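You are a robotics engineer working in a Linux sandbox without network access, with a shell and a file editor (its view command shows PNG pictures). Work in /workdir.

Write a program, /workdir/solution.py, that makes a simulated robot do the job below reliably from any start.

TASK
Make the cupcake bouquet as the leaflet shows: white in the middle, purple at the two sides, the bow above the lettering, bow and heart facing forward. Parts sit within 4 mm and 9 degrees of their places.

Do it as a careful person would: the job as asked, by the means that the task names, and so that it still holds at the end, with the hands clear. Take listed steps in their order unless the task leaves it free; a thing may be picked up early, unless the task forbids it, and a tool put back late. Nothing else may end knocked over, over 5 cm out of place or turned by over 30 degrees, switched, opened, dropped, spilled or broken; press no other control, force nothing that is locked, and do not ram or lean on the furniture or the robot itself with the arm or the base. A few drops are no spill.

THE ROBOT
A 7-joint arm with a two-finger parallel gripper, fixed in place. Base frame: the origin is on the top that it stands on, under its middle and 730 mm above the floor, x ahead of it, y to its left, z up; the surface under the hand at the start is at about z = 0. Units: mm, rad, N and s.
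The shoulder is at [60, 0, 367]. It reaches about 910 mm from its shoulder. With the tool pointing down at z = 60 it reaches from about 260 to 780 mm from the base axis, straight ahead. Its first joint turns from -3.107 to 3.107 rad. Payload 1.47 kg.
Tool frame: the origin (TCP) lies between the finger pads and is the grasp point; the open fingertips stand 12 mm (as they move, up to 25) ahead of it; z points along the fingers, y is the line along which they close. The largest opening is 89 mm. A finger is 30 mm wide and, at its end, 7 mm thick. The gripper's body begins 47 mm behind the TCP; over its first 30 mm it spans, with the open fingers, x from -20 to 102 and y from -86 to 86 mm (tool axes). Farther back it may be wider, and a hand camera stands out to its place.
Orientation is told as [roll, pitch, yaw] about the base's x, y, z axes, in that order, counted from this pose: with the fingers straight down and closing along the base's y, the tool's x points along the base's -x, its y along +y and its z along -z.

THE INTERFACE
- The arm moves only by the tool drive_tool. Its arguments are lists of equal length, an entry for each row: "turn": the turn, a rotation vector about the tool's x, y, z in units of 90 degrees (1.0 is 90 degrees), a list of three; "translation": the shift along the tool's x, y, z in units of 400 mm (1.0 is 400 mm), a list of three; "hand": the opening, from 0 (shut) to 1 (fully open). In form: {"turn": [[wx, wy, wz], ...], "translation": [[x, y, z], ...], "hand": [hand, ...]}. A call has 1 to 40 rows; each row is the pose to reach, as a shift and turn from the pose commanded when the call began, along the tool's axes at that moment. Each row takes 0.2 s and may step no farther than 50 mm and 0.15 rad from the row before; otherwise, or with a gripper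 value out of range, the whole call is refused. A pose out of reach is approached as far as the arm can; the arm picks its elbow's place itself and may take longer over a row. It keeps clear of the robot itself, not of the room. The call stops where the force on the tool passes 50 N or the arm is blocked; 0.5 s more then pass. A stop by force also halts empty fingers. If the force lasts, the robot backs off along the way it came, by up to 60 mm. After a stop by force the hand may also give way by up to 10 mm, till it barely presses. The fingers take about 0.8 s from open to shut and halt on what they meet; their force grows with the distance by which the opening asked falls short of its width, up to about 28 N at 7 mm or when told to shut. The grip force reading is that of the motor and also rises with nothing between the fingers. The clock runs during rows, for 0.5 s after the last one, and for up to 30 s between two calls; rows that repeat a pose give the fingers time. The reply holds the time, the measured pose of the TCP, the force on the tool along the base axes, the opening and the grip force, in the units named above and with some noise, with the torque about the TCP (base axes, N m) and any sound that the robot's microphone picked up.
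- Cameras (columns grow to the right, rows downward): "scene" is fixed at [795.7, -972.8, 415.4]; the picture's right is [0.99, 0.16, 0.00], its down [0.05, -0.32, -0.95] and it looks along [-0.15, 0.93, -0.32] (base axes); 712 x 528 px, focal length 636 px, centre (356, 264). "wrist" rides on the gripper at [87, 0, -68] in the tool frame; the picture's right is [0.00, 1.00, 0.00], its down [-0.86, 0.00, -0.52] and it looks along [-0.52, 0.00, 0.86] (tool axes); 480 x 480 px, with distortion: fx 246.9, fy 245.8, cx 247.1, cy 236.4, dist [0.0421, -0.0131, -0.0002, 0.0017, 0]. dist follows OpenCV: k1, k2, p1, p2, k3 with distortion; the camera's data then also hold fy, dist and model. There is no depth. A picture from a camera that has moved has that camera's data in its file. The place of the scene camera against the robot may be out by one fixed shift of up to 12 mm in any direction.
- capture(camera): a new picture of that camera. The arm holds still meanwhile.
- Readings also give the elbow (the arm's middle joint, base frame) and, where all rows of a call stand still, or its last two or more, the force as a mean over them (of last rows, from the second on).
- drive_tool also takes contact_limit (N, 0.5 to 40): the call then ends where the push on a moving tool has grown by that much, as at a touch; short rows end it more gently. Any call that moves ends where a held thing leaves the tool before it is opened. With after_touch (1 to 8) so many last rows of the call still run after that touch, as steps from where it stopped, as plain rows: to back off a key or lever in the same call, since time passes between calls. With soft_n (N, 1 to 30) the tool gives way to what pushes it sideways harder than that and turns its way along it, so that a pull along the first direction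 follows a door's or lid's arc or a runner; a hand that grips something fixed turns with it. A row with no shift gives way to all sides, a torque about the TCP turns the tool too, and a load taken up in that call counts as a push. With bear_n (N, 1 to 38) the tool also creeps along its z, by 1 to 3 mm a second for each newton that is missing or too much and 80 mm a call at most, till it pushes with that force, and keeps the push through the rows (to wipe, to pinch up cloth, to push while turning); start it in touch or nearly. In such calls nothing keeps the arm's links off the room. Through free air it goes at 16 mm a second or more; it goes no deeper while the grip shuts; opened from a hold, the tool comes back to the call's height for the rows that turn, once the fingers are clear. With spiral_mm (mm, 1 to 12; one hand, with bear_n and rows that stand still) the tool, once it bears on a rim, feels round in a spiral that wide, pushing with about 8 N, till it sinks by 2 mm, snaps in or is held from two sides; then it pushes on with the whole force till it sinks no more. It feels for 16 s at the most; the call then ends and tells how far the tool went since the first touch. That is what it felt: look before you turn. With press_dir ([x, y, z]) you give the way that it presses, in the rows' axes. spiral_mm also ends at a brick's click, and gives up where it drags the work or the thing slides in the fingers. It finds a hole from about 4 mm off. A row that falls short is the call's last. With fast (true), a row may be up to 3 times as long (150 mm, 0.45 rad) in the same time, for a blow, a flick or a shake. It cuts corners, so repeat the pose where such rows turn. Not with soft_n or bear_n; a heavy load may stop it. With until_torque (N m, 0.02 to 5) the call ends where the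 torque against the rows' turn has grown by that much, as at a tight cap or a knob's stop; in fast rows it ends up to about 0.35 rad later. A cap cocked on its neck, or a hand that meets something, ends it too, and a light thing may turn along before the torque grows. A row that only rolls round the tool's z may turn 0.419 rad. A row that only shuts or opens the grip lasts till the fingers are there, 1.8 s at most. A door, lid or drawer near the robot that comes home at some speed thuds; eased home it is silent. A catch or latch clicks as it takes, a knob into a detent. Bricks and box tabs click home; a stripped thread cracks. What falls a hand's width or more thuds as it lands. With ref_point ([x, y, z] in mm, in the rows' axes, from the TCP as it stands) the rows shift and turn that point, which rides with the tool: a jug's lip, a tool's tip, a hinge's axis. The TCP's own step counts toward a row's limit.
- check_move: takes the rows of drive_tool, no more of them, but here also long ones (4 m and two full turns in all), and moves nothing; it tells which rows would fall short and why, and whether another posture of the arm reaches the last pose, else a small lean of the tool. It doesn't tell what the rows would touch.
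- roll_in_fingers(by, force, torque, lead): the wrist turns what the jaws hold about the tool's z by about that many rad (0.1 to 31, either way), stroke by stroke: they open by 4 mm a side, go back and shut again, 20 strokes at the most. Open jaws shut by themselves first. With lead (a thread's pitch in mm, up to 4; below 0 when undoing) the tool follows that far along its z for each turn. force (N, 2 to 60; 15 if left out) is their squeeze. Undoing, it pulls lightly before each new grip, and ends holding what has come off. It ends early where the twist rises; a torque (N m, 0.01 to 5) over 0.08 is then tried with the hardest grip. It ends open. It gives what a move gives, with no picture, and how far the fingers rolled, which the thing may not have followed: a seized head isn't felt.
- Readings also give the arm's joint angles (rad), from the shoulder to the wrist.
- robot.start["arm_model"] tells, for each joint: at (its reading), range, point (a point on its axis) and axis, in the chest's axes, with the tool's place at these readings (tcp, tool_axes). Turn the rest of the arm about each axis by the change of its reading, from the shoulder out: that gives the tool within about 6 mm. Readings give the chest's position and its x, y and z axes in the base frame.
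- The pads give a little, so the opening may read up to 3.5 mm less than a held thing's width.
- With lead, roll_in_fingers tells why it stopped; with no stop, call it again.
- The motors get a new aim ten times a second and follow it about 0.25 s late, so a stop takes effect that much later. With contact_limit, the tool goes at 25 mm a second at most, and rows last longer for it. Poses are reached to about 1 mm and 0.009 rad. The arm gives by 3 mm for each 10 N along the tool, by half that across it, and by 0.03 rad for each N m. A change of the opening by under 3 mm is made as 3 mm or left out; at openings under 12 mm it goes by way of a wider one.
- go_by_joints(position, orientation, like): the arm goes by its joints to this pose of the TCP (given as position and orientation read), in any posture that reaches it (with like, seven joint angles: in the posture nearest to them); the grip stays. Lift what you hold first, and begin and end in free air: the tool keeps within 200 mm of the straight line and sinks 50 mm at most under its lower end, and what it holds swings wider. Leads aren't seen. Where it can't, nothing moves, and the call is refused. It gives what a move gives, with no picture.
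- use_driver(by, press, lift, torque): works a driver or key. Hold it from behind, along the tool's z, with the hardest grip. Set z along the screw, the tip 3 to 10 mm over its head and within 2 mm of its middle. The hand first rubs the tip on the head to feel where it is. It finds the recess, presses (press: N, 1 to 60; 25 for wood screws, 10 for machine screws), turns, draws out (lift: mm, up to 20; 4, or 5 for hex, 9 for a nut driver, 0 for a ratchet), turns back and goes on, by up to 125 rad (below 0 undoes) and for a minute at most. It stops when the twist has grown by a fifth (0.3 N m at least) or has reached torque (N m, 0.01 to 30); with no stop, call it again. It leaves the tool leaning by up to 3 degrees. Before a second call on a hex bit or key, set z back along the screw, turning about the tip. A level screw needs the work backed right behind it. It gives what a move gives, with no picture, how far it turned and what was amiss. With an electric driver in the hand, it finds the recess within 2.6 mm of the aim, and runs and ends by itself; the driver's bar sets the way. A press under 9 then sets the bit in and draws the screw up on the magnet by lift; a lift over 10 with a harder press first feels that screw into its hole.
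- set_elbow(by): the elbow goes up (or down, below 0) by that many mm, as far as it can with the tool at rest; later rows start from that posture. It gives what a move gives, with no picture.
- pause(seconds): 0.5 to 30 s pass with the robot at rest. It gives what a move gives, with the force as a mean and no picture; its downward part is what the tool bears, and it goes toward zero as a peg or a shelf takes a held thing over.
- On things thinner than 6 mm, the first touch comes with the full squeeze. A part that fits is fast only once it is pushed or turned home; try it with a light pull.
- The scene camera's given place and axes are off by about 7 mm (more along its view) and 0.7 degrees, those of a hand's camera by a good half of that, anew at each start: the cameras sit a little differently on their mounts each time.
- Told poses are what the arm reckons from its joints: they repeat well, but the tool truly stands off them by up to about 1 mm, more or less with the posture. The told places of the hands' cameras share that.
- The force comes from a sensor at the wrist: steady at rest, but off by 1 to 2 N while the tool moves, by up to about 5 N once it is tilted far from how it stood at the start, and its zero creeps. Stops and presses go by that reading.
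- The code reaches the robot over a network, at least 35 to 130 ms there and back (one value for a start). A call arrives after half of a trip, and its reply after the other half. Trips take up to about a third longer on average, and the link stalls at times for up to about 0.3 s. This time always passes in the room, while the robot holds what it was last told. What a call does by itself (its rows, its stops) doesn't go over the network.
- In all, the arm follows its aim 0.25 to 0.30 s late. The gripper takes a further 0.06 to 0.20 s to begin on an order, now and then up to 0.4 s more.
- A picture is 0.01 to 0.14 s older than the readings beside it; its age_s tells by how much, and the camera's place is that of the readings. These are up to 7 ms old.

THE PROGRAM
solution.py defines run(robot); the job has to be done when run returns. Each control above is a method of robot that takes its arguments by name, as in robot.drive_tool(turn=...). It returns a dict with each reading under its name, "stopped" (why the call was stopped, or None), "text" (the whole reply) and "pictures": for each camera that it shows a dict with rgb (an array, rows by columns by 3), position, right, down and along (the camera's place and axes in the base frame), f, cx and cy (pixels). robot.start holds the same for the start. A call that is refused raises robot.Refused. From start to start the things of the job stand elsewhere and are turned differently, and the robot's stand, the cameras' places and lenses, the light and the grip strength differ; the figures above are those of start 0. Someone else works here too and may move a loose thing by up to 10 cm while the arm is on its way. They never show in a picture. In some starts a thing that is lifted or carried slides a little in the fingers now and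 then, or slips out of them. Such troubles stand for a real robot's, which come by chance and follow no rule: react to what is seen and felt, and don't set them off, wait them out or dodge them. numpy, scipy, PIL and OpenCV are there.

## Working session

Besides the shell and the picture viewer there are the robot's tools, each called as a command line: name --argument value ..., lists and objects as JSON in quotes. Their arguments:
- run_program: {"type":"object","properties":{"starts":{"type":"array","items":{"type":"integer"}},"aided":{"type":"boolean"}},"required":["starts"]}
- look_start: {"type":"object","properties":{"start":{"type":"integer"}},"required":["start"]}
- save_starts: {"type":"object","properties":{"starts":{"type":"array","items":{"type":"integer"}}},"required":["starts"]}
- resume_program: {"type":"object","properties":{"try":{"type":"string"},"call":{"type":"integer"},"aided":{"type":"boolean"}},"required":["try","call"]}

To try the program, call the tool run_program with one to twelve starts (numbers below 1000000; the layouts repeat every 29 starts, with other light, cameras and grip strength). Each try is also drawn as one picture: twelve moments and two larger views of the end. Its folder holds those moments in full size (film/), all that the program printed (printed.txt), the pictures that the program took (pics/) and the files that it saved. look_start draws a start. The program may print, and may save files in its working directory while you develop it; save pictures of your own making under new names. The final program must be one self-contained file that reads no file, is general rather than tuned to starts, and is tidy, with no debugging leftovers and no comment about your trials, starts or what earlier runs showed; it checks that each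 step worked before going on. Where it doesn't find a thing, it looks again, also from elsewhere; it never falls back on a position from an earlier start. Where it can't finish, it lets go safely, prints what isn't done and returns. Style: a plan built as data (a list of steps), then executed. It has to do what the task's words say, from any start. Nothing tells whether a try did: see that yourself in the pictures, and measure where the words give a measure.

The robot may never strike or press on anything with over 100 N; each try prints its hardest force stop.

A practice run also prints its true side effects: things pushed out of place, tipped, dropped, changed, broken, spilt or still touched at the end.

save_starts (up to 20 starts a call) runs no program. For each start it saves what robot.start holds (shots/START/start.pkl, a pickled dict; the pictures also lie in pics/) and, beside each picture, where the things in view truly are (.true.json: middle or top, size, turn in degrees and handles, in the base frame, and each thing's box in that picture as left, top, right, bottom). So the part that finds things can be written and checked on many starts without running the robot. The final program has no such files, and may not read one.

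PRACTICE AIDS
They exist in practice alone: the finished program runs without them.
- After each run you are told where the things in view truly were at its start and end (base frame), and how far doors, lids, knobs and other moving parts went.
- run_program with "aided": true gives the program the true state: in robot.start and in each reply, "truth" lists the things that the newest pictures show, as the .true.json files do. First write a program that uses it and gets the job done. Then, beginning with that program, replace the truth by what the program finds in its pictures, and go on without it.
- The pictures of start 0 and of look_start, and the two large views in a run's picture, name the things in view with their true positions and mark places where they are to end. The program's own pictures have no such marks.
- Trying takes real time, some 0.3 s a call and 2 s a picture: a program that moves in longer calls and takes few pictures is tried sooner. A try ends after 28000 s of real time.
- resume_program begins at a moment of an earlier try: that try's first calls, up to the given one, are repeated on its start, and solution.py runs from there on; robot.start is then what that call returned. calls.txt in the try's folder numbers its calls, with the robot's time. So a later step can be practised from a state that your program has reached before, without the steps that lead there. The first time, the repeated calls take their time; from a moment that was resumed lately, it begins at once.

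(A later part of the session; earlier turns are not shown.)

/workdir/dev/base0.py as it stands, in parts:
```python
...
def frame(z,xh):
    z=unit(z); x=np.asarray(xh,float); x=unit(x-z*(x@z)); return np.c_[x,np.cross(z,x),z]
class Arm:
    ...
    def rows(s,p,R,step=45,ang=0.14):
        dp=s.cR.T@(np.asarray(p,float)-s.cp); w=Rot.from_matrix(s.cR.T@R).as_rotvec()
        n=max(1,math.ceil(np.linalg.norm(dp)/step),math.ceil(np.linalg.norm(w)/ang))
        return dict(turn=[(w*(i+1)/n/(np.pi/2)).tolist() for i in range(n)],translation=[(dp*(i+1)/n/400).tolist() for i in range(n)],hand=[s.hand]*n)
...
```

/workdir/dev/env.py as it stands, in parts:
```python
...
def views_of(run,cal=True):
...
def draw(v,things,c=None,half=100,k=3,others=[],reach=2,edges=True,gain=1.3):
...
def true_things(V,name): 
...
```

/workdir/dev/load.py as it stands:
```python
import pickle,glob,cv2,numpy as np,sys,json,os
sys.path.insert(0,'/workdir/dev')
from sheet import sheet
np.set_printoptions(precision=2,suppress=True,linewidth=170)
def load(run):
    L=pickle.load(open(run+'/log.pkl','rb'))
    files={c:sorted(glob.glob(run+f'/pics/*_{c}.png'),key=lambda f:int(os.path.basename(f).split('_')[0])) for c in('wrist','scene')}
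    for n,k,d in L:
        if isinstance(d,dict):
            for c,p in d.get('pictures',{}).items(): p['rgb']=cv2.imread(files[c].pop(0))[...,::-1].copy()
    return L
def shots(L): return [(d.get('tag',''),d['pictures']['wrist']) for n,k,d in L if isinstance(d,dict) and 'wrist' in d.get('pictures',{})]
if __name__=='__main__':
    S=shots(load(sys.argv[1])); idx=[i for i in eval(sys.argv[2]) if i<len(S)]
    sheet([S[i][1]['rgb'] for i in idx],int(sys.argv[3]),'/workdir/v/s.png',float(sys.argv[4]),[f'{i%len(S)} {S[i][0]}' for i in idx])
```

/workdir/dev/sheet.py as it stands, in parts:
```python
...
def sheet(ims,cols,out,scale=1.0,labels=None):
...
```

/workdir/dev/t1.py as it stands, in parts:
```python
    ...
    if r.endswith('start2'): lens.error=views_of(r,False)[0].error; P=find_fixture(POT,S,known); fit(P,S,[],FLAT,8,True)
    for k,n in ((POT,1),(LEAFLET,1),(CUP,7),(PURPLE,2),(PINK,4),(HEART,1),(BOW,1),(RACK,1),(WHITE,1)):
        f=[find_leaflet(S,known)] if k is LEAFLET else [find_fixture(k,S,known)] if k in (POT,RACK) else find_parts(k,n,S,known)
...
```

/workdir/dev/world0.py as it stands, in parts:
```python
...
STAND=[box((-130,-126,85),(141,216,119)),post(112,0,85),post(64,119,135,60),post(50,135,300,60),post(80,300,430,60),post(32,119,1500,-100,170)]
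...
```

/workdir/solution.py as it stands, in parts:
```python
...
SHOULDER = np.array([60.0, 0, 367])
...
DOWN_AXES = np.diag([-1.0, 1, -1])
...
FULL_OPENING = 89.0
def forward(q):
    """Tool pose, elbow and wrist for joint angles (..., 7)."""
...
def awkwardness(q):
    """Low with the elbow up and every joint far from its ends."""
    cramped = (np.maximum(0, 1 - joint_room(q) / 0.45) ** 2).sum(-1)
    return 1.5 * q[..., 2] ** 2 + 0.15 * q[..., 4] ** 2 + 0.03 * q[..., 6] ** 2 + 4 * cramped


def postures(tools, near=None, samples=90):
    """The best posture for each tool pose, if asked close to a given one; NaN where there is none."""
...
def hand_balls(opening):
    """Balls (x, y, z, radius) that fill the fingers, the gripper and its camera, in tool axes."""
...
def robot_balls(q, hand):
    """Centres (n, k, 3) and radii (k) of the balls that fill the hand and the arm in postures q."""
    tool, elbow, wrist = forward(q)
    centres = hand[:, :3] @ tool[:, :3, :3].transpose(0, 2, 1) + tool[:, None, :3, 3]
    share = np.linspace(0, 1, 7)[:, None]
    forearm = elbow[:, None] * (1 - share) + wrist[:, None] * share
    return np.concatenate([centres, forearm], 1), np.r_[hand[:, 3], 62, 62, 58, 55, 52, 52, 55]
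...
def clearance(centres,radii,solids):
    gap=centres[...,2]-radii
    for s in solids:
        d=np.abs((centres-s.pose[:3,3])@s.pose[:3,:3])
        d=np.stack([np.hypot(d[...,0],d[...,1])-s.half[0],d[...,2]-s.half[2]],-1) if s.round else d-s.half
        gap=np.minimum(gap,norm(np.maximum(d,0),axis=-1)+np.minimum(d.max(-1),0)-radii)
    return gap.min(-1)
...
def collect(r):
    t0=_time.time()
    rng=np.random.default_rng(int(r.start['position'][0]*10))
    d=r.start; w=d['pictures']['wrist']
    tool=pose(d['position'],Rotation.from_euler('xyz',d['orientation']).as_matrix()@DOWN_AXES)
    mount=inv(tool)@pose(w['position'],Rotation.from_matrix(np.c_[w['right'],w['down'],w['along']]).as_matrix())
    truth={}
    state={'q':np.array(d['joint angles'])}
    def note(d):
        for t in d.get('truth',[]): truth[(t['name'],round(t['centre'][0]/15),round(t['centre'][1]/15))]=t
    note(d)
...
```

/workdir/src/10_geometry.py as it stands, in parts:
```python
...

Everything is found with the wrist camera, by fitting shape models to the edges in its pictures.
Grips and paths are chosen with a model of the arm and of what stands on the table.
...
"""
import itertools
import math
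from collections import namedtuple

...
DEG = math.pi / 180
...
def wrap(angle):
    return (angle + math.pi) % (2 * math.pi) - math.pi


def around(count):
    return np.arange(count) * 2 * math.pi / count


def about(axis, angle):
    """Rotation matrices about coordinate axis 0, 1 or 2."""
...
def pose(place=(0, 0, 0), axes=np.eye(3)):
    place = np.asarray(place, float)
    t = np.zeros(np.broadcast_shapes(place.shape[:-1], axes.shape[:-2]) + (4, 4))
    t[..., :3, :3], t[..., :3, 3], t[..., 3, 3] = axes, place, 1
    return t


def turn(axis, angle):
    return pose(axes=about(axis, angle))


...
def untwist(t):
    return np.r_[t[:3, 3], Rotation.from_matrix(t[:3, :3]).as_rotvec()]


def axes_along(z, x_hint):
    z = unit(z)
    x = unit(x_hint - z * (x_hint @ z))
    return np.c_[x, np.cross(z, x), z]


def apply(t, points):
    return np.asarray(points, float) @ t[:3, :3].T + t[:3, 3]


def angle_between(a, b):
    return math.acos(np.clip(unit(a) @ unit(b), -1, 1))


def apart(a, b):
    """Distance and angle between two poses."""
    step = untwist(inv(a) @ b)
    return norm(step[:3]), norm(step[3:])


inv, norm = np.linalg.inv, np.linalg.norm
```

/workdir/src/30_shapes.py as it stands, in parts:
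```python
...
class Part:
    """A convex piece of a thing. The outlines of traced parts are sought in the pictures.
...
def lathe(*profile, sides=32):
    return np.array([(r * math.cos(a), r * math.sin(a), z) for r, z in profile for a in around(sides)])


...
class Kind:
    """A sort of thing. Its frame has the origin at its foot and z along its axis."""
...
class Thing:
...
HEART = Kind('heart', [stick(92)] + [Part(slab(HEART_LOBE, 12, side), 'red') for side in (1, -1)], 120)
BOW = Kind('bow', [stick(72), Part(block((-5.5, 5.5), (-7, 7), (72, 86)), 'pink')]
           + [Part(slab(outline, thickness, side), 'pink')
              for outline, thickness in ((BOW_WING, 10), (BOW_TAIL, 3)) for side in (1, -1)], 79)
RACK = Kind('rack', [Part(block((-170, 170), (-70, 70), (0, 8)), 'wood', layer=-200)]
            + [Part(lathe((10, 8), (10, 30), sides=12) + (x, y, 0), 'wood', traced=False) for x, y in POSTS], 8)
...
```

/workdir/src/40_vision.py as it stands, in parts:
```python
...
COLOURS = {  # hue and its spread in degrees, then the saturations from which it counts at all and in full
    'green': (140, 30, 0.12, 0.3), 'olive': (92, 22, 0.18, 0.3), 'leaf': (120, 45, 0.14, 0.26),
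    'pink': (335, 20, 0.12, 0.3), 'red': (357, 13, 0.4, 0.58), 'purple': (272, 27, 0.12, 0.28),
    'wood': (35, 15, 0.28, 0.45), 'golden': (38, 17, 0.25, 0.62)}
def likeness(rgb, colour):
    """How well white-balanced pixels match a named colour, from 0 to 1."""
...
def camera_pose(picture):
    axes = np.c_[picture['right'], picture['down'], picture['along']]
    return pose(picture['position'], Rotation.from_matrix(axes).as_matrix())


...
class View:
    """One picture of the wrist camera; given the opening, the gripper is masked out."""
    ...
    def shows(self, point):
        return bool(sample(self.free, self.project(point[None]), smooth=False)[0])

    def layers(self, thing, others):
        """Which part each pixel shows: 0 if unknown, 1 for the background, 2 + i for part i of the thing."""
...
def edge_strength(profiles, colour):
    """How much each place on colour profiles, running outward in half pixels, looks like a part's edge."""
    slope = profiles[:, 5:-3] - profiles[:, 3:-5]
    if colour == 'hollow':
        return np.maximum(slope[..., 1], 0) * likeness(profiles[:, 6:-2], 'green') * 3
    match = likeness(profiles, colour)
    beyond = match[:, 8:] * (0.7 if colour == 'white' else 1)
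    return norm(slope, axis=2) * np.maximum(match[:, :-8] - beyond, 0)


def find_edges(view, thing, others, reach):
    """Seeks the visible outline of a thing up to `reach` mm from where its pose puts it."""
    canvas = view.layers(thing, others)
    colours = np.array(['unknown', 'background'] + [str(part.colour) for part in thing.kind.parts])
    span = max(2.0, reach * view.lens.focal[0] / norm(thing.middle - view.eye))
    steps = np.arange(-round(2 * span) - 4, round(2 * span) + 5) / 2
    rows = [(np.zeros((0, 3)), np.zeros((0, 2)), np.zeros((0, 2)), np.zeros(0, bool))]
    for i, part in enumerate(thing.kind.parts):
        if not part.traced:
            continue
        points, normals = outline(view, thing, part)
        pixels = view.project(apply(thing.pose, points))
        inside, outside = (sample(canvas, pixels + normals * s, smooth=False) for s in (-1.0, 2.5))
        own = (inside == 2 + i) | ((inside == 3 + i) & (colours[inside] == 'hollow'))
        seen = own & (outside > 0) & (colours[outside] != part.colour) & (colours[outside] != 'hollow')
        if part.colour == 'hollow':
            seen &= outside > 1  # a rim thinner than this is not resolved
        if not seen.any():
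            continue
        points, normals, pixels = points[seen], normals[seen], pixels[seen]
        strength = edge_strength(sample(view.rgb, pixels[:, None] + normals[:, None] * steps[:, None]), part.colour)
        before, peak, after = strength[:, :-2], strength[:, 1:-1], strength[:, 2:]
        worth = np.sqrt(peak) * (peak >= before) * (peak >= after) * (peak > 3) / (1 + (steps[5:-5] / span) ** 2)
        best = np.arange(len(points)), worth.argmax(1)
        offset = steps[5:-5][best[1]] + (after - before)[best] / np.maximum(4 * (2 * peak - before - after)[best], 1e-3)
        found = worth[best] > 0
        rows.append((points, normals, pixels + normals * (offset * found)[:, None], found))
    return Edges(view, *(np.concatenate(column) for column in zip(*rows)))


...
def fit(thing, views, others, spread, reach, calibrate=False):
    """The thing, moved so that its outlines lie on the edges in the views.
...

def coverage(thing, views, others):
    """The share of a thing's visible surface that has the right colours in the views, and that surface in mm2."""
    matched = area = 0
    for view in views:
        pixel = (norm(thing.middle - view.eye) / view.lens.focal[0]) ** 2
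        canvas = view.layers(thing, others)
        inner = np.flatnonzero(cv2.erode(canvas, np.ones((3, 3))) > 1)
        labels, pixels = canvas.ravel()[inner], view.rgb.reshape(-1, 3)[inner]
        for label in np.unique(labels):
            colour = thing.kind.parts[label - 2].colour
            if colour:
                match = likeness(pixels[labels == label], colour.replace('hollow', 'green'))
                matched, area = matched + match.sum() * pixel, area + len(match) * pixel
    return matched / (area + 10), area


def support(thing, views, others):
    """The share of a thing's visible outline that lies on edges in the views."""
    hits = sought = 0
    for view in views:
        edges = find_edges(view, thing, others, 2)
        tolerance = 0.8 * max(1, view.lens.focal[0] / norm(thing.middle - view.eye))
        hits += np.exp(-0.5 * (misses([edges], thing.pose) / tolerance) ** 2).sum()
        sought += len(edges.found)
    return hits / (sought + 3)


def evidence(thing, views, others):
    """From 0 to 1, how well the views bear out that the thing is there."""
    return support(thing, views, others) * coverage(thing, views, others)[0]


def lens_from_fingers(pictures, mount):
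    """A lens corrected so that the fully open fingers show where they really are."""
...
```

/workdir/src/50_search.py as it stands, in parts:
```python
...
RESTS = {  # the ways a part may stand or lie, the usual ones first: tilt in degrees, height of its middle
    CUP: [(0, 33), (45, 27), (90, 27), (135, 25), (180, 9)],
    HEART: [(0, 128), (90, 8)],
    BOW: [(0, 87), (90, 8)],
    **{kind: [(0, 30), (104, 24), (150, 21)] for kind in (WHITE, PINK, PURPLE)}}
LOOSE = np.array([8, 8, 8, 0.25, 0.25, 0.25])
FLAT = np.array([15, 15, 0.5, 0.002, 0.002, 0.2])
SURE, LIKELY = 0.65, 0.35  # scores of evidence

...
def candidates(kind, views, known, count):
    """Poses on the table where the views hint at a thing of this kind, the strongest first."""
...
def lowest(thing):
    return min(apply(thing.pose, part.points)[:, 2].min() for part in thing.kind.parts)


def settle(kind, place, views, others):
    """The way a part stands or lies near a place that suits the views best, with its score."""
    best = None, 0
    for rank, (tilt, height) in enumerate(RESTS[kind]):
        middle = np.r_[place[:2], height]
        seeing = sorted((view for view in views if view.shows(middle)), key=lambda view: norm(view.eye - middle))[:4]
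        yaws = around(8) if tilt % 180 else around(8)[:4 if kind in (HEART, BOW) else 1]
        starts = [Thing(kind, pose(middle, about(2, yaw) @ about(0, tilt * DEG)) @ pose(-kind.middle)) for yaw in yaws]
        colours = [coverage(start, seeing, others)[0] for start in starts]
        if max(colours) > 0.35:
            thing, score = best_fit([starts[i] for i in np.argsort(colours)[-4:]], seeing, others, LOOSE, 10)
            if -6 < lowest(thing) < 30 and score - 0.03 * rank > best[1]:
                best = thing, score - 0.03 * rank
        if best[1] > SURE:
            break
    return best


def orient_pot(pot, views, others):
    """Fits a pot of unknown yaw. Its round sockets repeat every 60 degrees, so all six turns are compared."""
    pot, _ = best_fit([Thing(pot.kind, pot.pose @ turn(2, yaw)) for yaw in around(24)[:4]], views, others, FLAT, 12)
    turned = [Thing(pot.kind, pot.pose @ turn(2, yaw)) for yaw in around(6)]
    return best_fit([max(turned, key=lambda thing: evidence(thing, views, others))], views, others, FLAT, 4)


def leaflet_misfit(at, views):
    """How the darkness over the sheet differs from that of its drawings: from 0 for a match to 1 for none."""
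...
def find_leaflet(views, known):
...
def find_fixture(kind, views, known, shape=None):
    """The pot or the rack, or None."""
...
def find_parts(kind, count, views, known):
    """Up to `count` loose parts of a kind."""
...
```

```bash
cd /workdir && cat > dev/t2.py <<'E'
from env import *
ims=[]
for r in ('/workdir/runs/007_start28','/workdir/runs/008_start0'):
    lens,V=views_of(r); S=[v for v in V if v.tag=='survey']
    T=[Thing(CUP,pose(np.r_[t['centre'][:2],t['foot_top_z'][0]])) for t in true_things(V,'stem cup') if t['tilt']==0]
    T.sort(key=lambda th:evidence(th,[v for v in S if v.shows(th.middle)],[]))
    for th in T[:2]:
        W=sorted([v for v in S if v.shows(th.middle)],key=lambda v:norm(v.eye-th.middle))
        print(th.middle,[(round(support(th,[v],[]),2),round(float(coverage(th,[v],[])[0]),2)) for v in W])
        ims+=[draw(v,[th],half=22,k=6) for v in W[:3]]
sheet(ims,6,'v/s.png')
for r in ('/workdir/runs/008_start0','/workdir/runs/008_start18','/workdir/runs/008_start4'):
    lens,V=views_of(r); S=[v for v in V if v.tag=='survey']; P=find_fixture(POT,S,[STAND]); print(r,true_things(V,'leaflet'))
    for at in candidates(LEAFLET,S,[STAND,P],6): print(at[:2,3],round(math.atan2(at[1,0],at[0,0])/DEG),round(leaflet_misfit(at,S),2))
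E
python3 dev/t2.py
```

```text
[326.  451.   38.5] [(np.float64(0.6), 0.9), (np.float64(0.3), 0.85), (np.float64(0.45), 0.86), (np.float64(0.33), 0.79), (np.float64(0.48), 0.73), (np.float64(0.41), 0.59)]
[321.  643.   36.5] [(np.float64(0.48), 0.79), (np.float64(0.42), 0.8), (np.float64(0.44), 0.7)]
[329.  173.   38.5] [(np.float64(0.42), 0.83), (np.float64(0.42), 0.82), (np.float64(0.41), 0.81), (np.float64(0.3), 0.54), (np.float64(0.52), 0.78)]
[156.  225.   36.5] [(np.float64(0.57), 0.85), (np.float64(0.4), 0.85), (np.float64(0.5), 0.89), (np.float64(0.51), 0.88), (np.float64(0.64), 0.86), (np.float64(0.0), 0.0)]
/workdir/runs/008_start0 []
[285. 120.] 160 0.89
[425.  75.] -135 0.85
[315. 110.] 100 0.94
[340. -20.] 95 0.9
[300.   0.] 80 0.85
[225. 240.] -75 0.86
/workdir/runs/008_start18 []
[ 630. -255.] 30 0.93
[ 560. -190.] -30 0.84
[ 545. -250.] 10 0.97
[ 610. -335.] -125 0.82
[ 815. -295.] -155 0.78
[ 445. -400.] 65 0.9
/workdir/runs/008_start4 [{'name': 'leaflet', 'centre': [534.0, -119.0, 133.0], 'size': [420.0, 193.0, 265.0], 'yaw': -74.0, 'tilt': 0, 'foot_top_z': [0.0, 265.0]}]
[170. 495.] 140 0.78
[280. 410.] 140 0.8
[170. 540.] -85 0.9
[255. 590.] -35 0.81
[ 90. 610.] -5 0.85
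[205. 475.] 175 0.9
```

View /workdir/v/s.png

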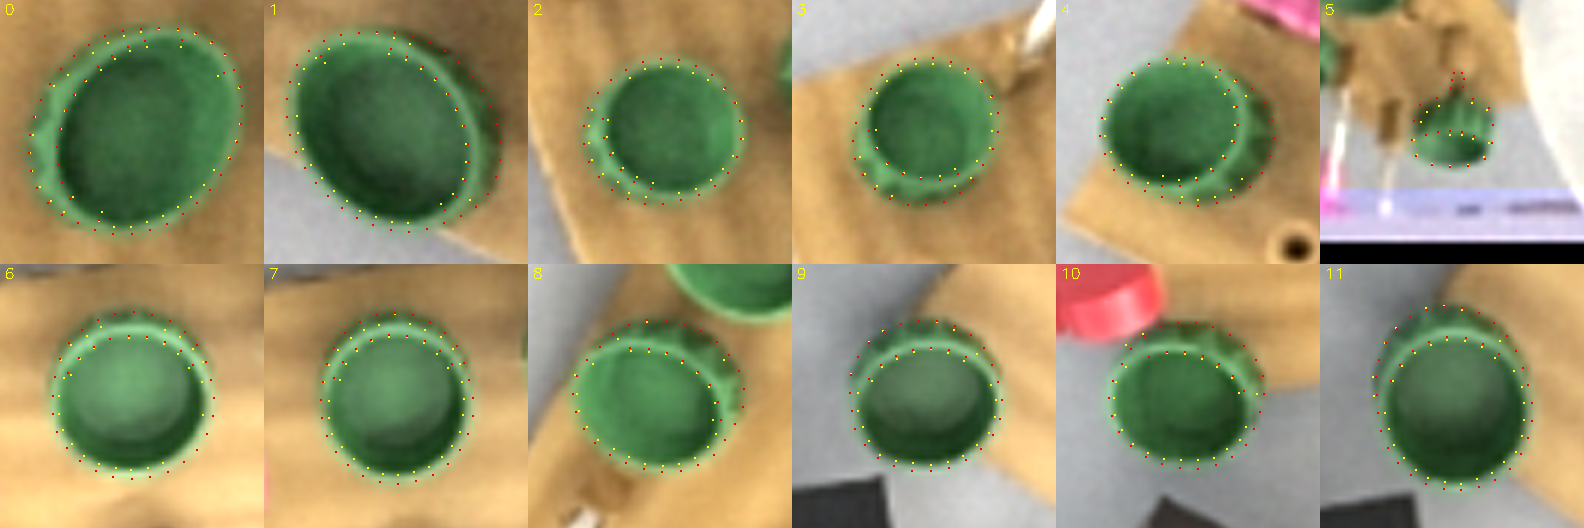

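```bash
cd /workdir && python3 - <<'E'
s=open('src/40_vision.py').read()
a=s.index("    match = likeness(profiles, colour)"); b=s.index("def find_edges")
s=s[:a]+'''    match, contrast = likeness(profiles, colour), norm(slope, axis=2)
    if colour in COLOURS:
        tint = np.cos(COLOURS[colour][0] * DEG - around(3))
        contrast = np.maximum(0.3 * contrast - slope @ tint, 0.2 * contrast)
    return contrast * np.maximum(match[:, :-8] - match[:, 8:] * (0.7 if colour == 'white' else 1), 0)


'''+s[b:]
s=s.replace("(peak > 3)","(peak > 1.5)").replace("likeness(profiles[:, 6:-2], 'green') * 3","likeness(profiles[:, 6:-2], 'green') * 2").replace("'green': (140, 30,","'green': (138, 30,").replace("'olive': (92, 22","'olive': (90, 22")
open('src/40_vision.py','w').write(s)
s=open('dev/t1.py').read()
s=s.replace("(LEAFLET,1),(CUP,7),(PURPLE,2)","(CUP,7),(LEAFLET,1),(PURPLE,2)")
open('dev/t1.py','w').write(s)
E
(python3 dev/t1.py 0 2 > v/o0.txt 2>&1 & python3 dev/t1.py 1 2 > v/o1.txt 2>&1; wait); cat v/o0.txt v/o1.txt | sed 's/stem //g; s/pink //g; s/purp //g'
cat > dev/t2.py <<'E'
from env import *
ims=[]
for r in ('/workdir/runs/008_start25','/workdir/runs/008_start0'):
    lens,V=views_of(r); S=[v for v in V if v.tag=='survey']
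    t=true_things(V,'white')[0]; th=Thing(WHITE,pose(np.r_[t['centre'][:2],t['foot_top_z'][0]]))
    W=sorted([v for v in S if v.shows(th.middle)],key=lambda v:norm(v.eye-th.middle))
    print(th.middle,[(round(float(support(th,[v],[])),2),round(float(coverage(th,[v],[])[0]),2)) for v in W])
    ims+=[draw(v,[th],half=44,k=3,edges=False,gain=1) for v in W[:3]]
    known=[STAND]
    for k,n in ((PURPLE,2),(PINK,4)): known+=find_parts(k,n,S,known)
    known.append(find_fixture(RACK,S,known))
    print([at[:2,3].tolist() for at in candidates(WHITE,S,known,12)])
sheet(ims,6,'v/s.png')
E
python3 dev/t2.py
```

```text
/workdir/runs/007_start11
   pot .82/5, .83/8, .78/6, .78/8, .68/2, .66/6, .56/5, .53/5, leaf .40/2, .67/6, .63/4, .67/6, .73/8, .68/7, .72/5, hear .63/2, bow .58/2, .80/5, whit .74/7 [0.7 4.3 0.6 0.2 0.5 1.2 3.  0.3 0.2]
/workdir/runs/008_start0
  MISSING white cupcake 1
   pot .83/7, .87/4, .66/6, .72/6, .72/7, .70/6, .55/7 [d18 t148/0], .52/5, leaf .56/1, .65/4, .66/1, .76/2, .71/2, .69/4, .72/2, hear .65/5, bow .61/6, .68/7 [1.  2.8 0.5 0.1 0.2 1.9 1.7 0.4 2.2]
/workdir/runs/008_start13
   pot .85/5, .86/2, .87/3, .84/3, .73/5, .62/7, .79/4, .70/4 [d18 t163/45], leaf .37/3, .65/6 [d1 t10/0], .68/6, .67/5, .73/6, .72/6, .71/6, hear .69/1, bow .59/2, .71/4, whit .76/6 [0.8 2.1 0.7 0.1 0.3 0.2 0.9 0.3 0.2]
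/workdir/runs/008_start18
   pot .85/5, .89/4, .71/4, .68/6, .61/5, .56/2, .63/2 [d16 t142/0], .49/2, leaf .48/1, .65/6, .70/5, .70/7, .65/6, .72/7, .72/7, hear .71/1, bow .58/2, .75/3, whit .78/7 [0.9 4.2 0.6 0.1 0.2 0.3 1.6 0.3 0.2]
/workdir/runs/008_start20
   pot .86/4, .85/2, .86/2, .86/2, .75/4, .63/2, .61/2, .60/3, leaf .44/2, .63/6, .59/6, .70/6, .68/7, .70/5, .61/5, hear .67/1, bow .57/2, .74/2, whit .68/6 [0.7 2.7 0.5 0.2 0.7 0.2 1.1 0.2 0.2]
/workdir/runs/008_start4
   pot .85/5, .85/4, .83/6, .73/4, .77/6, .68/1 [d9 t3/0], .70/1, .58/5, leaf .34/5, .69/7, .68/6, .69/5, .73/7, .68/7, .69/5, hear .73/1 [d6 t4/0], bow .58/2, .73/5, whit .77/5 [0.7 1.9 0.7 0.2 0.3 0.2 4.5 0.3 1.7]
/workdir/runs/007_start28
   pot .81/8, .74/5, .73/7, .68/7, .63/5, .53/6, .59/5, .55/3, leaf .40/1, .68/6, .65/6, .68/7, .67/7, .70/7, .70/7, hear .63/2, bow .61/2 [yaw -4], .76/5, whit .72/7 [1.1 4.2 0.6 0.2 0.2 1.2 2.7 0.3 0.3]
/workdir/runs/008_start10
   pot .80/5, .88/4, .86/3, .73/4, .67/5, .63/2 [d4 t3/0], .62/2 [d4 t3/0], .59/2, leaf .38/4, .71/5, .59/6, .66/6, .61/5, .56/7, .55/7 [d6 t3/0], hear .54/1, bow .63/1, .82/2, whit .68/6 [0.8 2.7 0.7 0.2 0.9 0.4 0.8 0.2 0.2]
/workdir/runs/008_start16
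  MISSING bow 1
   pot .84/5, .88/8, .84/6, .68/4, .73/2, .77/6, .65/7, .63/5, leaf .40/1, .71/6, .65/5, .67/5, .72/7, .73/6, .70/6, hear .56/2, .65/5, whit .44/7 [d6 t15/0] [0.8 3.  0.6 0.2 0.8 1.4 1.  0.3 1.9]
/workdir/runs/008_start2
   pot .83/6, .86/2, .86/2, .73/7, .77/4, .70/2, .61/2, .55/3, leaf .39/2, .64/5, .66/7, .68/6, .70/7, .71/5, .72/6, hear .70/1, bow .58/2, .67/2, whit .74/7 [3.5 3.2 0.6 0.2 0.2 0.2 1.2 0.2 0.2]
/workdir/runs/008_start25
   pot .85/4, .84/6, .79/6, .77/7, .73/7, .64/7, .60/4, .62/5, leaf .52/1, .70/2, .62/2, .74/4, .70/4, .71/4, .69/2, hear .73/4, bow .63/6, .79/5, whit .38/4 [d11 t10/0] [0.7 3.8 0.5 0.2 0.3 0.4 0.7 0.3 2.1]
/workdir/runs/008_start8
   pot .85/7, .83/7, .81/5, .70/6, .68/6, .65/4, .63/4, .55/5, leaf .42/2, .66/7, .60/6, .71/5, .74/4, .68/6, .72/6, hear .71/2, bow .62/4, .80/6, whit .74/7 [1.1 4.5 0.7 0.2 0.2 0.3 2.5 0.3 0.2]
[ 208. -537.   32.] [(0.64, 0.95), (0.63, 0.93), (0.54, 0.95), (0.64, 0.93)]
[[620.0, 380.0], [-140.0, -130.0], [-195.0, 260.0], [-140.0, -230.0], [200.0, -530.0], [-140.0, -205.0], [520.0, 385.0], [-345.0, -115.0], [155.0, -960.0], [-385.0, 340.0], [-150.0, -545.0], [-440.0, 465.0], [340.0, -555.0], [240.0, -575.0], [245.0, 80.0], [245.0, -430.0], [255.0, -515.0], [80.0, -140.0], [435.0, -565.0], [155.0, -170.0], [435.0, -620.0], [-50.0, 610.0], [205.0, -660.0], [155.0, 65.0]]
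[ 616. -304.   32.] [(0.51, 0.92), (0.48, 0.91), (0.6, 0.95), (0.62, 0.9)]
[[605.0, -300.0], [-145.0, -135.0], [-75.0, -135.0], [-55.0, -245.0], [-125.0, -250.0], [-185.0, 265.0], [355.0, -575.0], [225.0, 630.0], [-195.0, 325.0], [195.0, 665.0], [155.0, -950.0], [110.0, 760.0], [635.0, -230.0], [320.0, 5.0], [155.0, 60.0], [665.0, -315.0], [135.0, 190.0], [455.0, 15.0], [155.0, 120.0], [695.0, -145.0], [245.0, 55.0], [620.0, -135.0], [700.0, -385.0], [-10.0, -160.0]]
```

View /workdir/v/s.png

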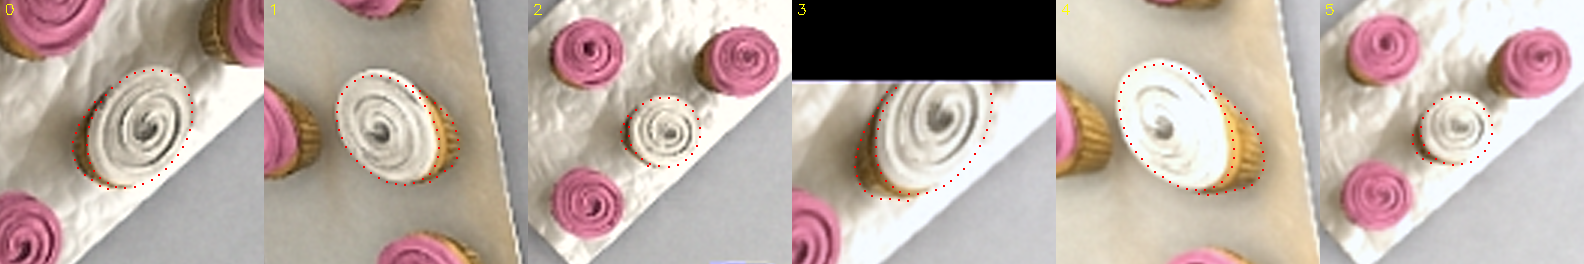

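```bash
cd /workdir && python3 - <<'E'
s=open('src/40_vision.py').read()
a=s.index("def coverage"); b=s.index("def support")
s=s[:a]+'''def coverage(thing, views, others):
    """From 0 to 1, how well a thing's visible surface shows each of its colours, and that surface in mm2."""
    matched, area = Counter(), Counter()
    for view in views:
        pixel = (norm(thing.middle - view.eye) / view.lens.focal[0]) ** 2
        canvas = view.layers(thing, others)
        inner = np.flatnonzero(cv2.erode(canvas, np.ones((3, 3))) > 1)
        labels, pixels = canvas.ravel()[inner], view.rgb.reshape(-1, 3)[inner]
        for label in np.unique(labels):
            colour = thing.kind.parts[label - 2].colour
            if colour:
                colour = colour.replace('hollow', 'green')
                match = likeness(pixels[labels == label], colour)
                matched[colour] += match.sum() * pixel
                area[colour] += len(match) * pixel
    if not area:
        return 0, 0
    shares = [(matched[colour] + 1) / (area[colour] + 5) for colour in area]
    return np.exp(np.average(np.log(shares), weights=np.sqrt(list(area.values())))), sum(area.values())


'''+s[b:]
s=s.replace("(0.7 if colour == 'white' else 1)","(0.85 if colour == 'white' else 1)")
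open('src/40_vision.py','w').write(s)
s=open('src/10_geometry.py').read().replace("import namedtuple","import Counter, namedtuple"); open('src/10_geometry.py','w').write(s)
s=open('src/50_search.py').read()
a=s.index("def settle("); b=s.index("def orient_pot")
s=s[:a]+'''def resting(kind, middle, yaw, tilt):
    return Thing(kind, pose(middle, about(2, yaw) @ about(0, tilt * DEG)) @ pose(-kind.middle))


def settle(kind, place, views, others):
    """The way a part stands or lies near a place that suits the views best, with its score."""
    best = None, 0
    for tilt, height in RESTS[kind]:
        middle = np.r_[place[:2], height]
        seeing = sorted((view for view in views if view.shows(middle)), key=lambda view: norm(view.eye - middle))[:4]
        if kind in PICKS:
            starts = [resting(kind, middle, yaw, tilt) for yaw in around(16)[:16 if tilt else 8]]
        elif tilt % 180:
            starts = [resting(kind, middle, yaw, tilt) for yaw in around(8)]
        else:
            starts = [resting(kind, middle + shift, 0, tilt) for shift in [0, *lathe((10, 0), sides=6)]]
        colours = np.array([coverage(start, seeing, others)[0] for start in starts])
        for i in np.argsort(-colours)[:4]:
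            if colours[i] > 0.25 and best[1] < SURE + (0.15 if tilt else 0):
                thing = fit(starts[i], seeing, others, LOOSE, 10)
                odd = np.interp(angle_between(thing.axis, Z) / DEG, (10, 30, 80, 130), (0, 0.03, 0.03, 0.15))
                score = evidence(thing, seeing, others) - odd
                if -6 < lowest(thing) < 30 and score > best[1]:
                    best = thing, score
        if best[1] > SURE:
            break
    return best


'''+s[b:]
s=s.replace("SURE, LIKELY = 0.65, 0.35","SURE, LIKELY = 0.6, 0.35")
open('src/50_search.py','w').write(s)
s=open('src/30_shapes.py').read().replace("RACK = Kind(","PICKS = HEART, BOW\nRACK = Kind("); open('src/30_shapes.py','w').write(s)
E
(python3 dev/t1.py 0 2 > v/o0.txt 2>&1 & python3 dev/t1.py 1 2 > v/o1.txt 2>&1; wait); cat v/o0.txt v/o1.txt | sed 's/stem //g; s/pink //g; s/purp //g'
```

```text
/workdir/runs/007_start11
   pot .79/5, .83/8, .78/6, .78/8, .56/5, .68/2, .66/6, .53/5, leaf .40/2, .60/4, .61/6, .62/6, .72/8, .66/7, .65/5, hear .63/2, bow .56/2, .80/5, whit .70/7 [0.7 3.1 0.6 0.6 1.  1.1 3.4 0.3 0.2]
/workdir/runs/008_start0
   pot .81/7, .87/4, .66/6, .73/6, .72/7, .70/6, .51/7, .52/5, leaf .56/1, .62/4, .43/1, .70/2, .68/2, .65/4, .70/2, hear .65/5, bow .56/6, .68/7, whit .62/4 [1.  4.1 0.4 0.2 0.2 0.2 2.2 0.4 0.2]
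/workdir/runs/008_start13
   pot .84/5, .86/2, .87/3, .84/3, .73/5, .62/7, .77/4, .70/4 [d18 t163/45], leaf .37/3, .66/6, .61/6 [d1 t10/0], .69/6, .69/6, .69/6, .60/5, hear .70/1, bow .55/2, .71/4, whit .73/6 [0.8 3.7 0.6 0.4 1.1 0.1 1.  0.3 0.2]
/workdir/runs/008_start18
   pot .84/5, .89/4, .71/4, .68/6, .61/5, .56/2, .52/2, .49/2, leaf .48/1, .59/6, .67/5, .68/7, .70/7, .70/7, .62/6, hear .71/1, bow .54/2, .76/3, whit .74/7 [0.9 4.3 0.6 0.2 1.  0.1 1.1 0.3 0.2]
/workdir/runs/008_start20
   pot .85/4, .85/2, .86/2, .86/2, .75/4, .61/2, .60/3, .63/2, leaf .44/2, .55/6, .54/6, .66/6, .65/7, .69/5, .57/5, hear .66/1, bow .53/2, .74/2, whit .62/6 [0.7 0.5 0.5 0.5 1.  0.2 1.1 0.2 0.3]
/workdir/runs/008_start4
   pot .84/5, .85/4, .83/6, .73/4, .77/6, .68/1 [d9 t3/0], .71/1, .58/5, leaf .34/5, .66/7, .63/6, .65/5, .71/7, .66/7, .62/5, hear .72/1 [d5 t3/0], bow .55/2, .73/5, whit .75/5 [0.8 3.  0.8 0.2 0.4 0.2 5.3 0.3 2.1]
/workdir/runs/007_start28
   pot .80/8, .74/5, .73/7, .68/7, .63/5, .59/5, .53/6, .55/3, leaf .40/1, .59/6, .61/6, .63/7, .64/7, .68/7, .68/7, hear .64/2, bow .58/2 [yaw -5], .76/5, whit .68/7 [1.1 2.7 0.6 0.6 0.3 1.4 2.7 0.3 0.4]
/workdir/runs/008_start10
   pot .77/5, .88/4, .86/3, .73/4, .63/2 [d4 t3/0], .67/5, .62/2 [d4 t3/0], .59/2, leaf .38/4, .69/5, .53/6, .63/6, .52/7, .52/7 [d6 t3/0], .52/5, hear .63/1, bow .60/1, .82/2, whit .62/6 [0.8 2.5 0.7 0.4 1.7 0.2 0.2 0.2 0.2]
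/workdir/runs/008_start16
  MISSING bow 1
   pot .83/5, .88/8, .84/6, .63/5, .68/4, .73/2, .76/6, .65/7, leaf .40/1, .67/6, .60/5, .67/6, .71/7, .71/6, .60/5, hear .52/2, .66/5, whit .70/7 [0.8 2.1 0.6 0.2 1.1 1.  1.2 0.3 0.2]
/workdir/runs/008_start2
   pot .82/6, .86/2, .87/2, .73/7, .77/4, .61/2, .70/2, .61/3 [d4 t21/0], leaf .39/2, .61/5, .59/7, .63/6, .67/7, .65/5, .68/6, hear .67/1, bow .52/2, .66/2, whit .66/7 [3.3 4.5 0.5 0.3 0.3 0.2 1.1 0.2 0.2]
/workdir/runs/008_start25
   pot .83/4, .84/6, .79/6, .64/7, .60/4, .77/7, .73/7, .62/5, leaf .52/1, .65/2, .58/2, .70/4, .67/4, .67/4, .66/2, hear .71/4, bow .59/6, .78/5, whit .67/4 [0.7 2.8 0.5 0.5 0.3 0.2 0.3 0.3 0.6]
/workdir/runs/008_start8
   pot .84/7, .83/7, .81/5, .63/4, .65/4, .70/6, .68/6, .54/5, leaf .42/2, .63/7, .55/6, .70/5, .64/4, .63/6, .68/6, hear .69/2, bow .57/4, .80/6, whit .70/7 [1.1 2.8 0.7 0.4 0.3 0.2 3.5 0.3 0.2]
```

```bash
cd /workdir && cat > src/55_plan.py <<'E'


# ---------------------------------------------------------------- the plan, in the leaflet's order

Step = namedtuple('Step', 'stage kind socket')

PLAN = [Step(1, CUP, name) for name in ROUND_SOCKETS] + [
    Step(2, PURPLE, 'left'),
    Step(2, PURPLE, 'right'),
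    Step(2, PINK, 'back left'),
    Step(2, PINK, 'back right'),
    Step(2, PINK, 'front left'),
    Step(2, PINK, 'front right'),
    Step(2, WHITE, 'middle'),
    Step(3, HEART, 'back'),
    Step(3, BOW, 'front')]

FOOT_HEIGHT = {CUP: -20, HEART: -22, BOW: -22, WHITE: 3, PINK: 3, PURPLE: 3}  # over the socket's mouth


def seat(step):
    """Where a step's part belongs, in the pot's frame."""
    return SOCKETS[step.socket] @ pose(FOOT_HEIGHT[step.kind] * Z)


# ---------------------------------------------------------------- what stands on the table

class Table:
    def __init__(self):
        self.pot = self.rack = self.leaflet = None
        self.loose = []
        self.done = []

    def seated(self, step):
        return Thing(step.kind, self.pot.pose @ seat(step))

    def around_pot(self):
        return [thing for thing in [STAND, self.rack, self.leaflet] + self.loose if thing]

    def things(self, but=None):
        """Everything known, but for one thing or one step's part."""
        seated = [self.seated(step) for step in self.done if step != but and self.pot]
        return [thing for thing in self.around_pot() + [self.pot] + seated if thing and thing is not but]

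    def bouquet(self):
        """The pot and all that has been put on it, as one shape."""
        parts = [Part(apply(seat(step), part.points), part.colour, facing=seat(step)[:3, 2] if part.colour == 'hollow' else None)
                 for step in self.done for part in step.kind.parts]
        return Kind('bouquet', POT.parts + parts, POT.middle[2])

    def missing(self, held=None):
        wanted = Counter(step.kind for step in PLAN if step not in self.done)
        wanted.update(kind for kind, thing in ((POT, self.pot), (RACK, self.rack), (LEAFLET, self.leaflet)) if not thing)
        return wanted - Counter([thing.kind for thing in self.loose] + [held])

    def gone(self, thing, views):
        """Whether the views plainly show that a thing is no longer where it was."""
        colour, area = coverage(thing, [view for view in views if view.shows(thing.middle)], self.things(but=thing))
        return area > 300 and colour < 0.45

    def update(self, views, held=None):
        """Takes in what a set of views from above shows, and seeks what is missing."""
        self.update_pot(views)
        for thing in [thing for thing in self.loose + [self.rack] if thing]:
            seeing = [view for view in views if view.shows(thing.middle)]
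            if len(seeing) > 1 and evidence(thing, seeing, self.things(but=thing)) < LIKELY or self.gone(thing, views):
                self.forget(thing)
        for kind in (CUP, LEAFLET, PURPLE, PINK, HEART, BOW, RACK, WHITE):
            if kind is LEAFLET:
                self.leaflet = find_leaflet(views, self.things(but=self.leaflet)) or self.leaflet
            elif kind is RACK:
                self.rack = self.rack or find_fixture(RACK, views, self.things())
            else:
                self.loose += find_parts(kind, self.missing(held)[kind], views, self.things())
        picks = [thing.middle for thing in self.loose if thing.kind in PICKS]
        if self.rack and picks and apply(inv(self.rack.pose), picks)[:, 0].min() > 50:
            self.rack.pose = self.rack.pose @ turn(2, math.pi)  # the picks stand at the rack's -x end

    def update_pot(self, views):
        shape, others = self.bouquet(), self.around_pot()
        if self.pot:
            seeing = [view for view in views if view.shows(self.pot.middle)]
            if not seeing or evidence(Thing(shape, self.pot.pose), seeing, others) > LIKELY:
                return
        found = find_fixture(POT, views, others, shape)
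        if found:
            self.pot = Thing(POT, found.pose)

    def forget(self, thing):
        if thing is self.rack:
            self.rack = None
        else:
            self.loose.remove(thing)
E
cat > src/60_arm.py <<'E'


# ---------------------------------------------------------------- moving the arm

class Trouble(Exception):
    """Something went wrong in a way that another attempt may mend."""


def neutral(azimuth):
    """A high pose near the column, from which the whole table can be reached."""
    outward = about(2, azimuth) @ X
    return pose(SHOULDER * X + 420 * outward + 440 * Z, axes_along(-Z, outward))


def bearing(place):
    return math.atan2(place[1], place[0] - SHOULDER[0])


def swing_is_clear(a, b, hand, things):
    """Whether the arm can go evenly from one posture to another, with more room the farther from both."""
    share = np.linspace(0, 1, 6 + int(np.abs(b - a).max() / 0.04))[:, None]
    path = a + (b - a) * share
    track = forward(path)[0][:, :3, 3]
    line = track[0] + (track[-1] - track[0]) * share
    if norm(track[:, None] - line, axis=2).min(1).max() > 170 or track[:, 2].min() < line[:, 2].min() - 40:
        return False
    gaps = clearance(*robot_balls(path, hand), things)
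    ends = [gaps[i] - 2 + 0.1 * np.maximum(norm(track - track[i], axis=1) - 60, 0) for i in (0, -1)]
    return bool((gaps >= np.minimum(np.minimum(*ends), 25)).all())


def routes(start, goal, hand, things):
    """Clear ways from one posture to another as lists of postures, the shortest first."""
    nodes, sides = [start, goal], []
    for end, posture in enumerate((start, goal)):
        tool = forward(posture)[0]
        away = about(2, bearing(tool[:3, 3])) @ X * np.clip((500 - norm(tool[:2, 3])) / 400, -0.6, 0.6)
        raised = postures([pose(way * rise) @ tool for rise in (60, 130, 230) for way in (Z, Z + away)], near=posture)
        stops = [q for q in np.r_[raised, postures([neutral(bearing(tool[:3, 3]))])] if np.isfinite(q[0])]
        sides.append([end] + list(range(len(nodes), len(nodes) + len(stops))))
        nodes += stops
    nodes.append((nodes[sides[0][-1]] + nodes[sides[1][-1]]) / 2)
    detours = [], [sides[0][-1]], [sides[1][-1]], [len(nodes) - 1], [sides[0][-1], len(nodes) - 1, sides[1][-1]]
    ways = {tuple(dict.fromkeys([0, a, *via, b, 1])) for a in sides[0] for via in detours for b in sides[1]}
    clear = functools.cache(lambda i, j: swing_is_clear(nodes[i], nodes[j], hand, things))
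    length = functools.cache(lambda i, j: 0.5 + norm(nodes[i] - nodes[j]))
    for way in sorted(ways, key=lambda way: sum(length(i, j) for i, j in itertools.pairwise(way))):
        if all(clear(i, j) for i, j in itertools.pairwise(way)):
            yield [nodes[i] for i in way[1:]]


class Arm:
    def __init__(self, robot):
        self.robot = robot
        self.asked = FULL_OPENING
        self.note(robot.start)

    def note(self, reply):
        self.tool = pose(reply['position'], Rotation.from_euler('xyz', reply['orientation']).as_matrix() @ DOWN_AXES)
        self.joints = np.array(reply['joint angles'])
        self.opening = reply['opening']
        self.stopped = reply.get('stopped')

    def drive(self, rows, openings, **options):
        self.asked = openings[-1]
        self.note(self.robot.drive_tool(turn=(rows[:, 3:] / (math.pi / 2)).tolist(), translation=(rows[:, :3] / 400).tolist(),
                                        hand=[float(opening) / FULL_OPENING for opening in openings], **options))

    def grip(self, *openings):
        self.drive(np.zeros((len(openings), 6)), openings)

    def slide(self, goal, pace=20.0, **options):
        """Goes straight towards a pose, `pace` mm a row, and tells how far from it the tool ended."""
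        step = untwist(inv(self.tool) @ goal)
        count = int(np.clip(math.ceil(max(norm(step[:3]) / pace, norm(step[3:]) / 0.08)), 1, 40))
        self.drive(step * np.arange(1, count + 1)[:, None] / count, [self.asked] * count, **options)
        distance, angle = apart(self.tool, goal)
        return max(distance, 60 * angle)

    def swing(self, posture):
        """Goes by the joints, and tells whether the arm arrived."""
        goal = forward(posture)[0]
        orientation = Rotation.from_matrix(goal[:3, :3] @ DOWN_AXES).as_euler('xyz')
        self.note(self.robot.go_by_joints(position=goal[:3, 3].tolist(), orientation=orientation.tolist(), like=posture.tolist()))
        return apart(self.tool, goal)[0] < 5

    def travel(self, goal, hand, things):
        """Takes a clear way to a posture, and tells whether the arm arrived or was stopped on the way."""
        refused = []
        while len(refused) < 4:
            route = next((route for route in routes(self.joints, goal, hand, things)
                          if not any(np.allclose(np.r_[self.joints, route[0]], leg, atol=0.02) for leg in refused)), None)
            if route is None:
                break
            for posture in route:
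                try:
                    if not self.swing(posture):
                        return False
                except self.robot.Refused:
                    refused.append(np.r_[self.joints, posture])
                    break
            else:
                return True
        raise Trouble('the arm has no clear way')
E
sed -i 's/^import itertools/import functools\nimport itertools/' src/10_geometry.py
cat > src/80_job.py <<'E'


# ---------------------------------------------------------------- doing the job

def camera_at(eye, sight, up):
    return pose(eye, axes_along(sight, np.cross(sight, up)))


def sweep(start, shift):
    """Camera poses that cover the table: along an inner ring and back along an outer one."""
    rings = [(480, 470, -26, np.linspace(-100, 80, 5)), (490, 550, 11, np.linspace(75, -105, 7))]
    cameras = []
    for radius, height, lean, azimuths in rings:
        for azimuth in azimuths[::-1] if start > 0 else azimuths:
            outward = about(2, (azimuth + shift) * DEG) @ X
            sight = outward * math.sin(lean * DEG) - Z * math.cos(lean * DEG)
            cameras.append(camera_at(SHOULDER * X + radius * outward + height * Z, sight, outward))
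    return cameras


class Job:
    def __init__(self, robot):
        self.robot, self.arm, self.table = robot, Arm(robot), Table()
        self.mount = inv(self.arm.tool) @ camera_pose(robot.start['pictures']['wrist'])
        self.lens = None
        self.held = None  # a Thing whose pose is told in the tool's frame

    def picture(self):
        return self.robot.capture(camera='wrist')['pictures']['wrist']

    def look(self):
        return View(self.picture(), self.lens, self.arm.opening)

    def hand(self):
        return hand_balls(self.arm.opening)

    def go(self, posture):
        if not self.arm.travel(posture, self.hand(), self.table.things()):
            raise Trouble('the arm was stopped on its way')

    def sweep_pictures(self, shift=0):
        start = bearing(self.arm.tool[:3, 3])
        self.go(postures([neutral(start)])[0])
        pictures = []
        for posture in postures(np.array(sweep(start, shift)) @ inv(self.mount), samples=181):
            self.go(posture)
            pictures.append(self.picture())
        return pictures

    def views_of(self, point, distance, slant, count):
        """Views of a point from several sides, each from the handiest pose that is clear."""
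        views = []
        for side in around(count) + bearing(point) + math.pi:
            sights = [about(2, side + turned) @ about(1, math.pi - slant * share * DEG) @ Z
                      for turned in (0, -0.4, 0.4) for share in (1, 0.5)]
            tools = np.array([camera_at(point - sight * (distance + back), sight, about(2, side + math.pi + roll) @ X)
                              for back in (0, 50, 120) for sight in sights for roll in around(12)]) @ inv(self.mount)
            q = postures(tools)
            tools, q = tools[np.isfinite(q[:, 0])], q[np.isfinite(q[:, 0])]
            eyes = (tools @ self.mount)[:, :3, 3]
            cost = awkwardness(q) + norm(eyes - point + sights[0] * distance, axis=1) / 40 + tools[:, :2, 0] @ sights[0][:2]
            cost[clearance(*robot_balls(q, self.hand()), self.table.things()) < 25] = np.inf
            if np.isfinite(cost).any():
                self.go(q[cost.argmin()])
                views.append(self.look())
        return views

    def begin(self):
        """Finds everything on the table and calibrates the camera, on the fingers and then on the pot."""
        pictures = [self.robot.start['pictures']['wrist']] + self.sweep_pictures()
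        self.lens = lens_from_fingers(pictures, self.mount)
        views = [View(picture, self.lens, FULL_OPENING) for picture in pictures]
        self.table.update(views)
        close = self.views_of(self.table.pot.middle + 20 * Z, 170, 24, 3)
        self.table.update_pot(close)
        self.table.pot = fit(self.table.pot, close, self.table.around_pot(), FLAT, 6, calibrate=True)


def run(robot):
    Job(robot).begin()
E
cat > dev/wrap.py <<'E'


# ======== dev wrapper
import pickle as _pk, time as _time, sys as _sys, traceback as _tb
_LOG=open('dev.txt','w',buffering=1)
np.set_printoptions(precision=2,suppress=True,linewidth=170)
class Rec:
    def __init__(s,r):
        s._r=r; s.Refused=r.Refused; s.start=r.start; s.log=[('start',{},s._strip(r.start))]; s.pics=1
    def _strip(s,d):
        return {k:({c:{a:b for a,b in p.items() if a!='rgb'} for c,p in v.items()} if k=='pictures' else v) for k,v in d.items()}
    def __getattr__(s,n):
        def f(**k):
            tag='/'.join(x.name for x in _tb.extract_stack()[:-1] if x.filename==_tb.extract_stack()[-1].filename and x.name not in('run','_run','g','picture','look','drive','<module>'))
            try: d=getattr(s._r,n)(**k)
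            except s.Refused as e:
                s.log.append((n,k,str(e))); print(len(s.log)-1,'REFUSED',tag,str(e)[:200],np.round(k.get('position',0)),np.round(k.get('like',0),2),file=_LOG); raise
            e=s._strip(d); e['tag']=tag
            J=_JOB[0] if _JOB else None
            if n=='capture' and J:
                s.pics+=1; T=J.table
                e['world']=dict(error=J.lens.error.copy() if J.lens else None,cast=J.lens.cast if J.lens else None,things=[(t.kind.name,t.pose.copy()) for t in [T.pot,T.rack,T.leaflet]+T.loose if t],done=[PLAN.index(x) for x in T.done],held=(J.held.kind.name,J.held.pose.copy()) if J.held else None)
            s.log.append((n,k,e))
            if d.get('stopped') or d.get('sound'): print(len(s.log)-1,'STOP',tag,d.get('stopped'),d.get('sound'),d.get('force'),file=_LOG)
            return d
        return f
_JOB=[]; _REC=[]
def _fmt(x):
    if isinstance(x,Thing): return f'<{x.kind.name} {x.middle.round(1)} t{angle_between(x.axis,Z)/DEG:.1f}>'
    if isinstance(x,Step): return f'{x.kind.name}@{x.socket}'
    if isinstance(x,Kind): return x.name
    if isinstance(x,(float,np.floating)): return f'{x:.2f}'
    if isinstance(x,(list,tuple)): return '['+' '.join(_fmt(y) for y in x[:8])+']'
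    if isinstance(x,np.ndarray): return str(x) if x.size<8 else 'T'+str(x[:3,3].round(1)) if x.shape==(4,4) else 'A'
    if isinstance(x,View): return 'V'
    return str(x)[:60]
def _trace(cls,name):
    f=getattr(cls,name,None)
    if f is None: return
    def g(s,*a,**k):
        t0=_time.process_time()
        try: r=f(s,*a,**k)
        except Exception as e:
            print(f'c{len(_REC[0].log)-1} p{_REC[0].pics-1}',name,_fmt(a),'RAISED',repr(e),file=_LOG); raise
        print(f'c{len(_REC[0].log)-1} p{_REC[0].pics-1}',name,_fmt(a),'->',_fmt(r),f'({_time.process_time()-t0:.1f}s)',file=_LOG)
        if name=='update': print('    ',_fmt([s.pot,s.rack,s.leaflet]),' '.join(_fmt(t) for t in s.loose),'MISSING' if s.missing(*a[1:]) else '',[k.name for k in s.missing(*a[1:])],file=_LOG)
        return r
    setattr(cls,name,g)
for _n in 'begin attempt approach sight take measure_held insert check_seat put_down find_missing inspect_pot locate_seat review'.split(): _trace(Job,_n)
_trace(Table,'update')
_i0=Job.__init__
def _i(s,r): _i0(s,r); _JOB.append(s)
Job.__init__=_i
_run=run
def run(robot):
    r=Rec(robot); _REC.append(r); t0=_time.time()
    try: _run(r)
    except Exception: _tb.print_exc(file=_LOG); raise
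    finally:
        _pk.dump(r.log,open('log.pkl','wb')); print('real',round(_time.time()-t0),'cpu',round(_time.process_time()),'calls',len(r.log),'pics',r.pics,file=_LOG)
E
cat > dev/build.sh <<'E'
#!/bin/sh
cd /workdir; cat src/*.py > solution.py
[ "$1" = final ] || cat dev/wrap.py >> solution.py
python3 -m py_compile solution.py && rm -rf __pycache__; wc -l solution.py
E
chmod +x dev/build.sh; dev/build.sh; python3 - <<'E'
import pickle
d=pickle.load(open('/workdir/shots/0/start.pkl','rb')); print(d.keys())
import numpy as np
print([tuple(np.round(pickle.load(open(f'/workdir/shots/{i}/start.pkl','rb'))['position']).astype(int).tolist()) for i in range(29)])
E
```

```text
1111 solution.py
dict_keys(['stopped', 'text', 'time_s', 'position', 'orientation', 'force', 'moment', 'opening', 'grip_force', 'joint angles', 'elbow', 'chest position', 'chest axes', 'pictures', 'arm_model'])
[(458, 66, 351), (443, 14, 316), (446, -126, 320), (37, 502, 288), (462, 32, 346), (190, -479, 360), (446, 122, 317), (389, 288, 292), (174, 379, 374), (352, 174, 308), (125, -354, 344), (438, 306, 348), (419, 331, 330), (346, -290, 356), (471, 252, 324), (475, 245, 285), (109, -369, 318), (456, 81, 352), (448, -174, 386), (445, 128, 281), (104, -510, 311), (414, -267, 383), (477, -241, 294), (420, 46, 323), (76, 374, 309), (95, -464, 323), (483, 49, 333), (440, -144, 382), (448, 117, 334)]
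```

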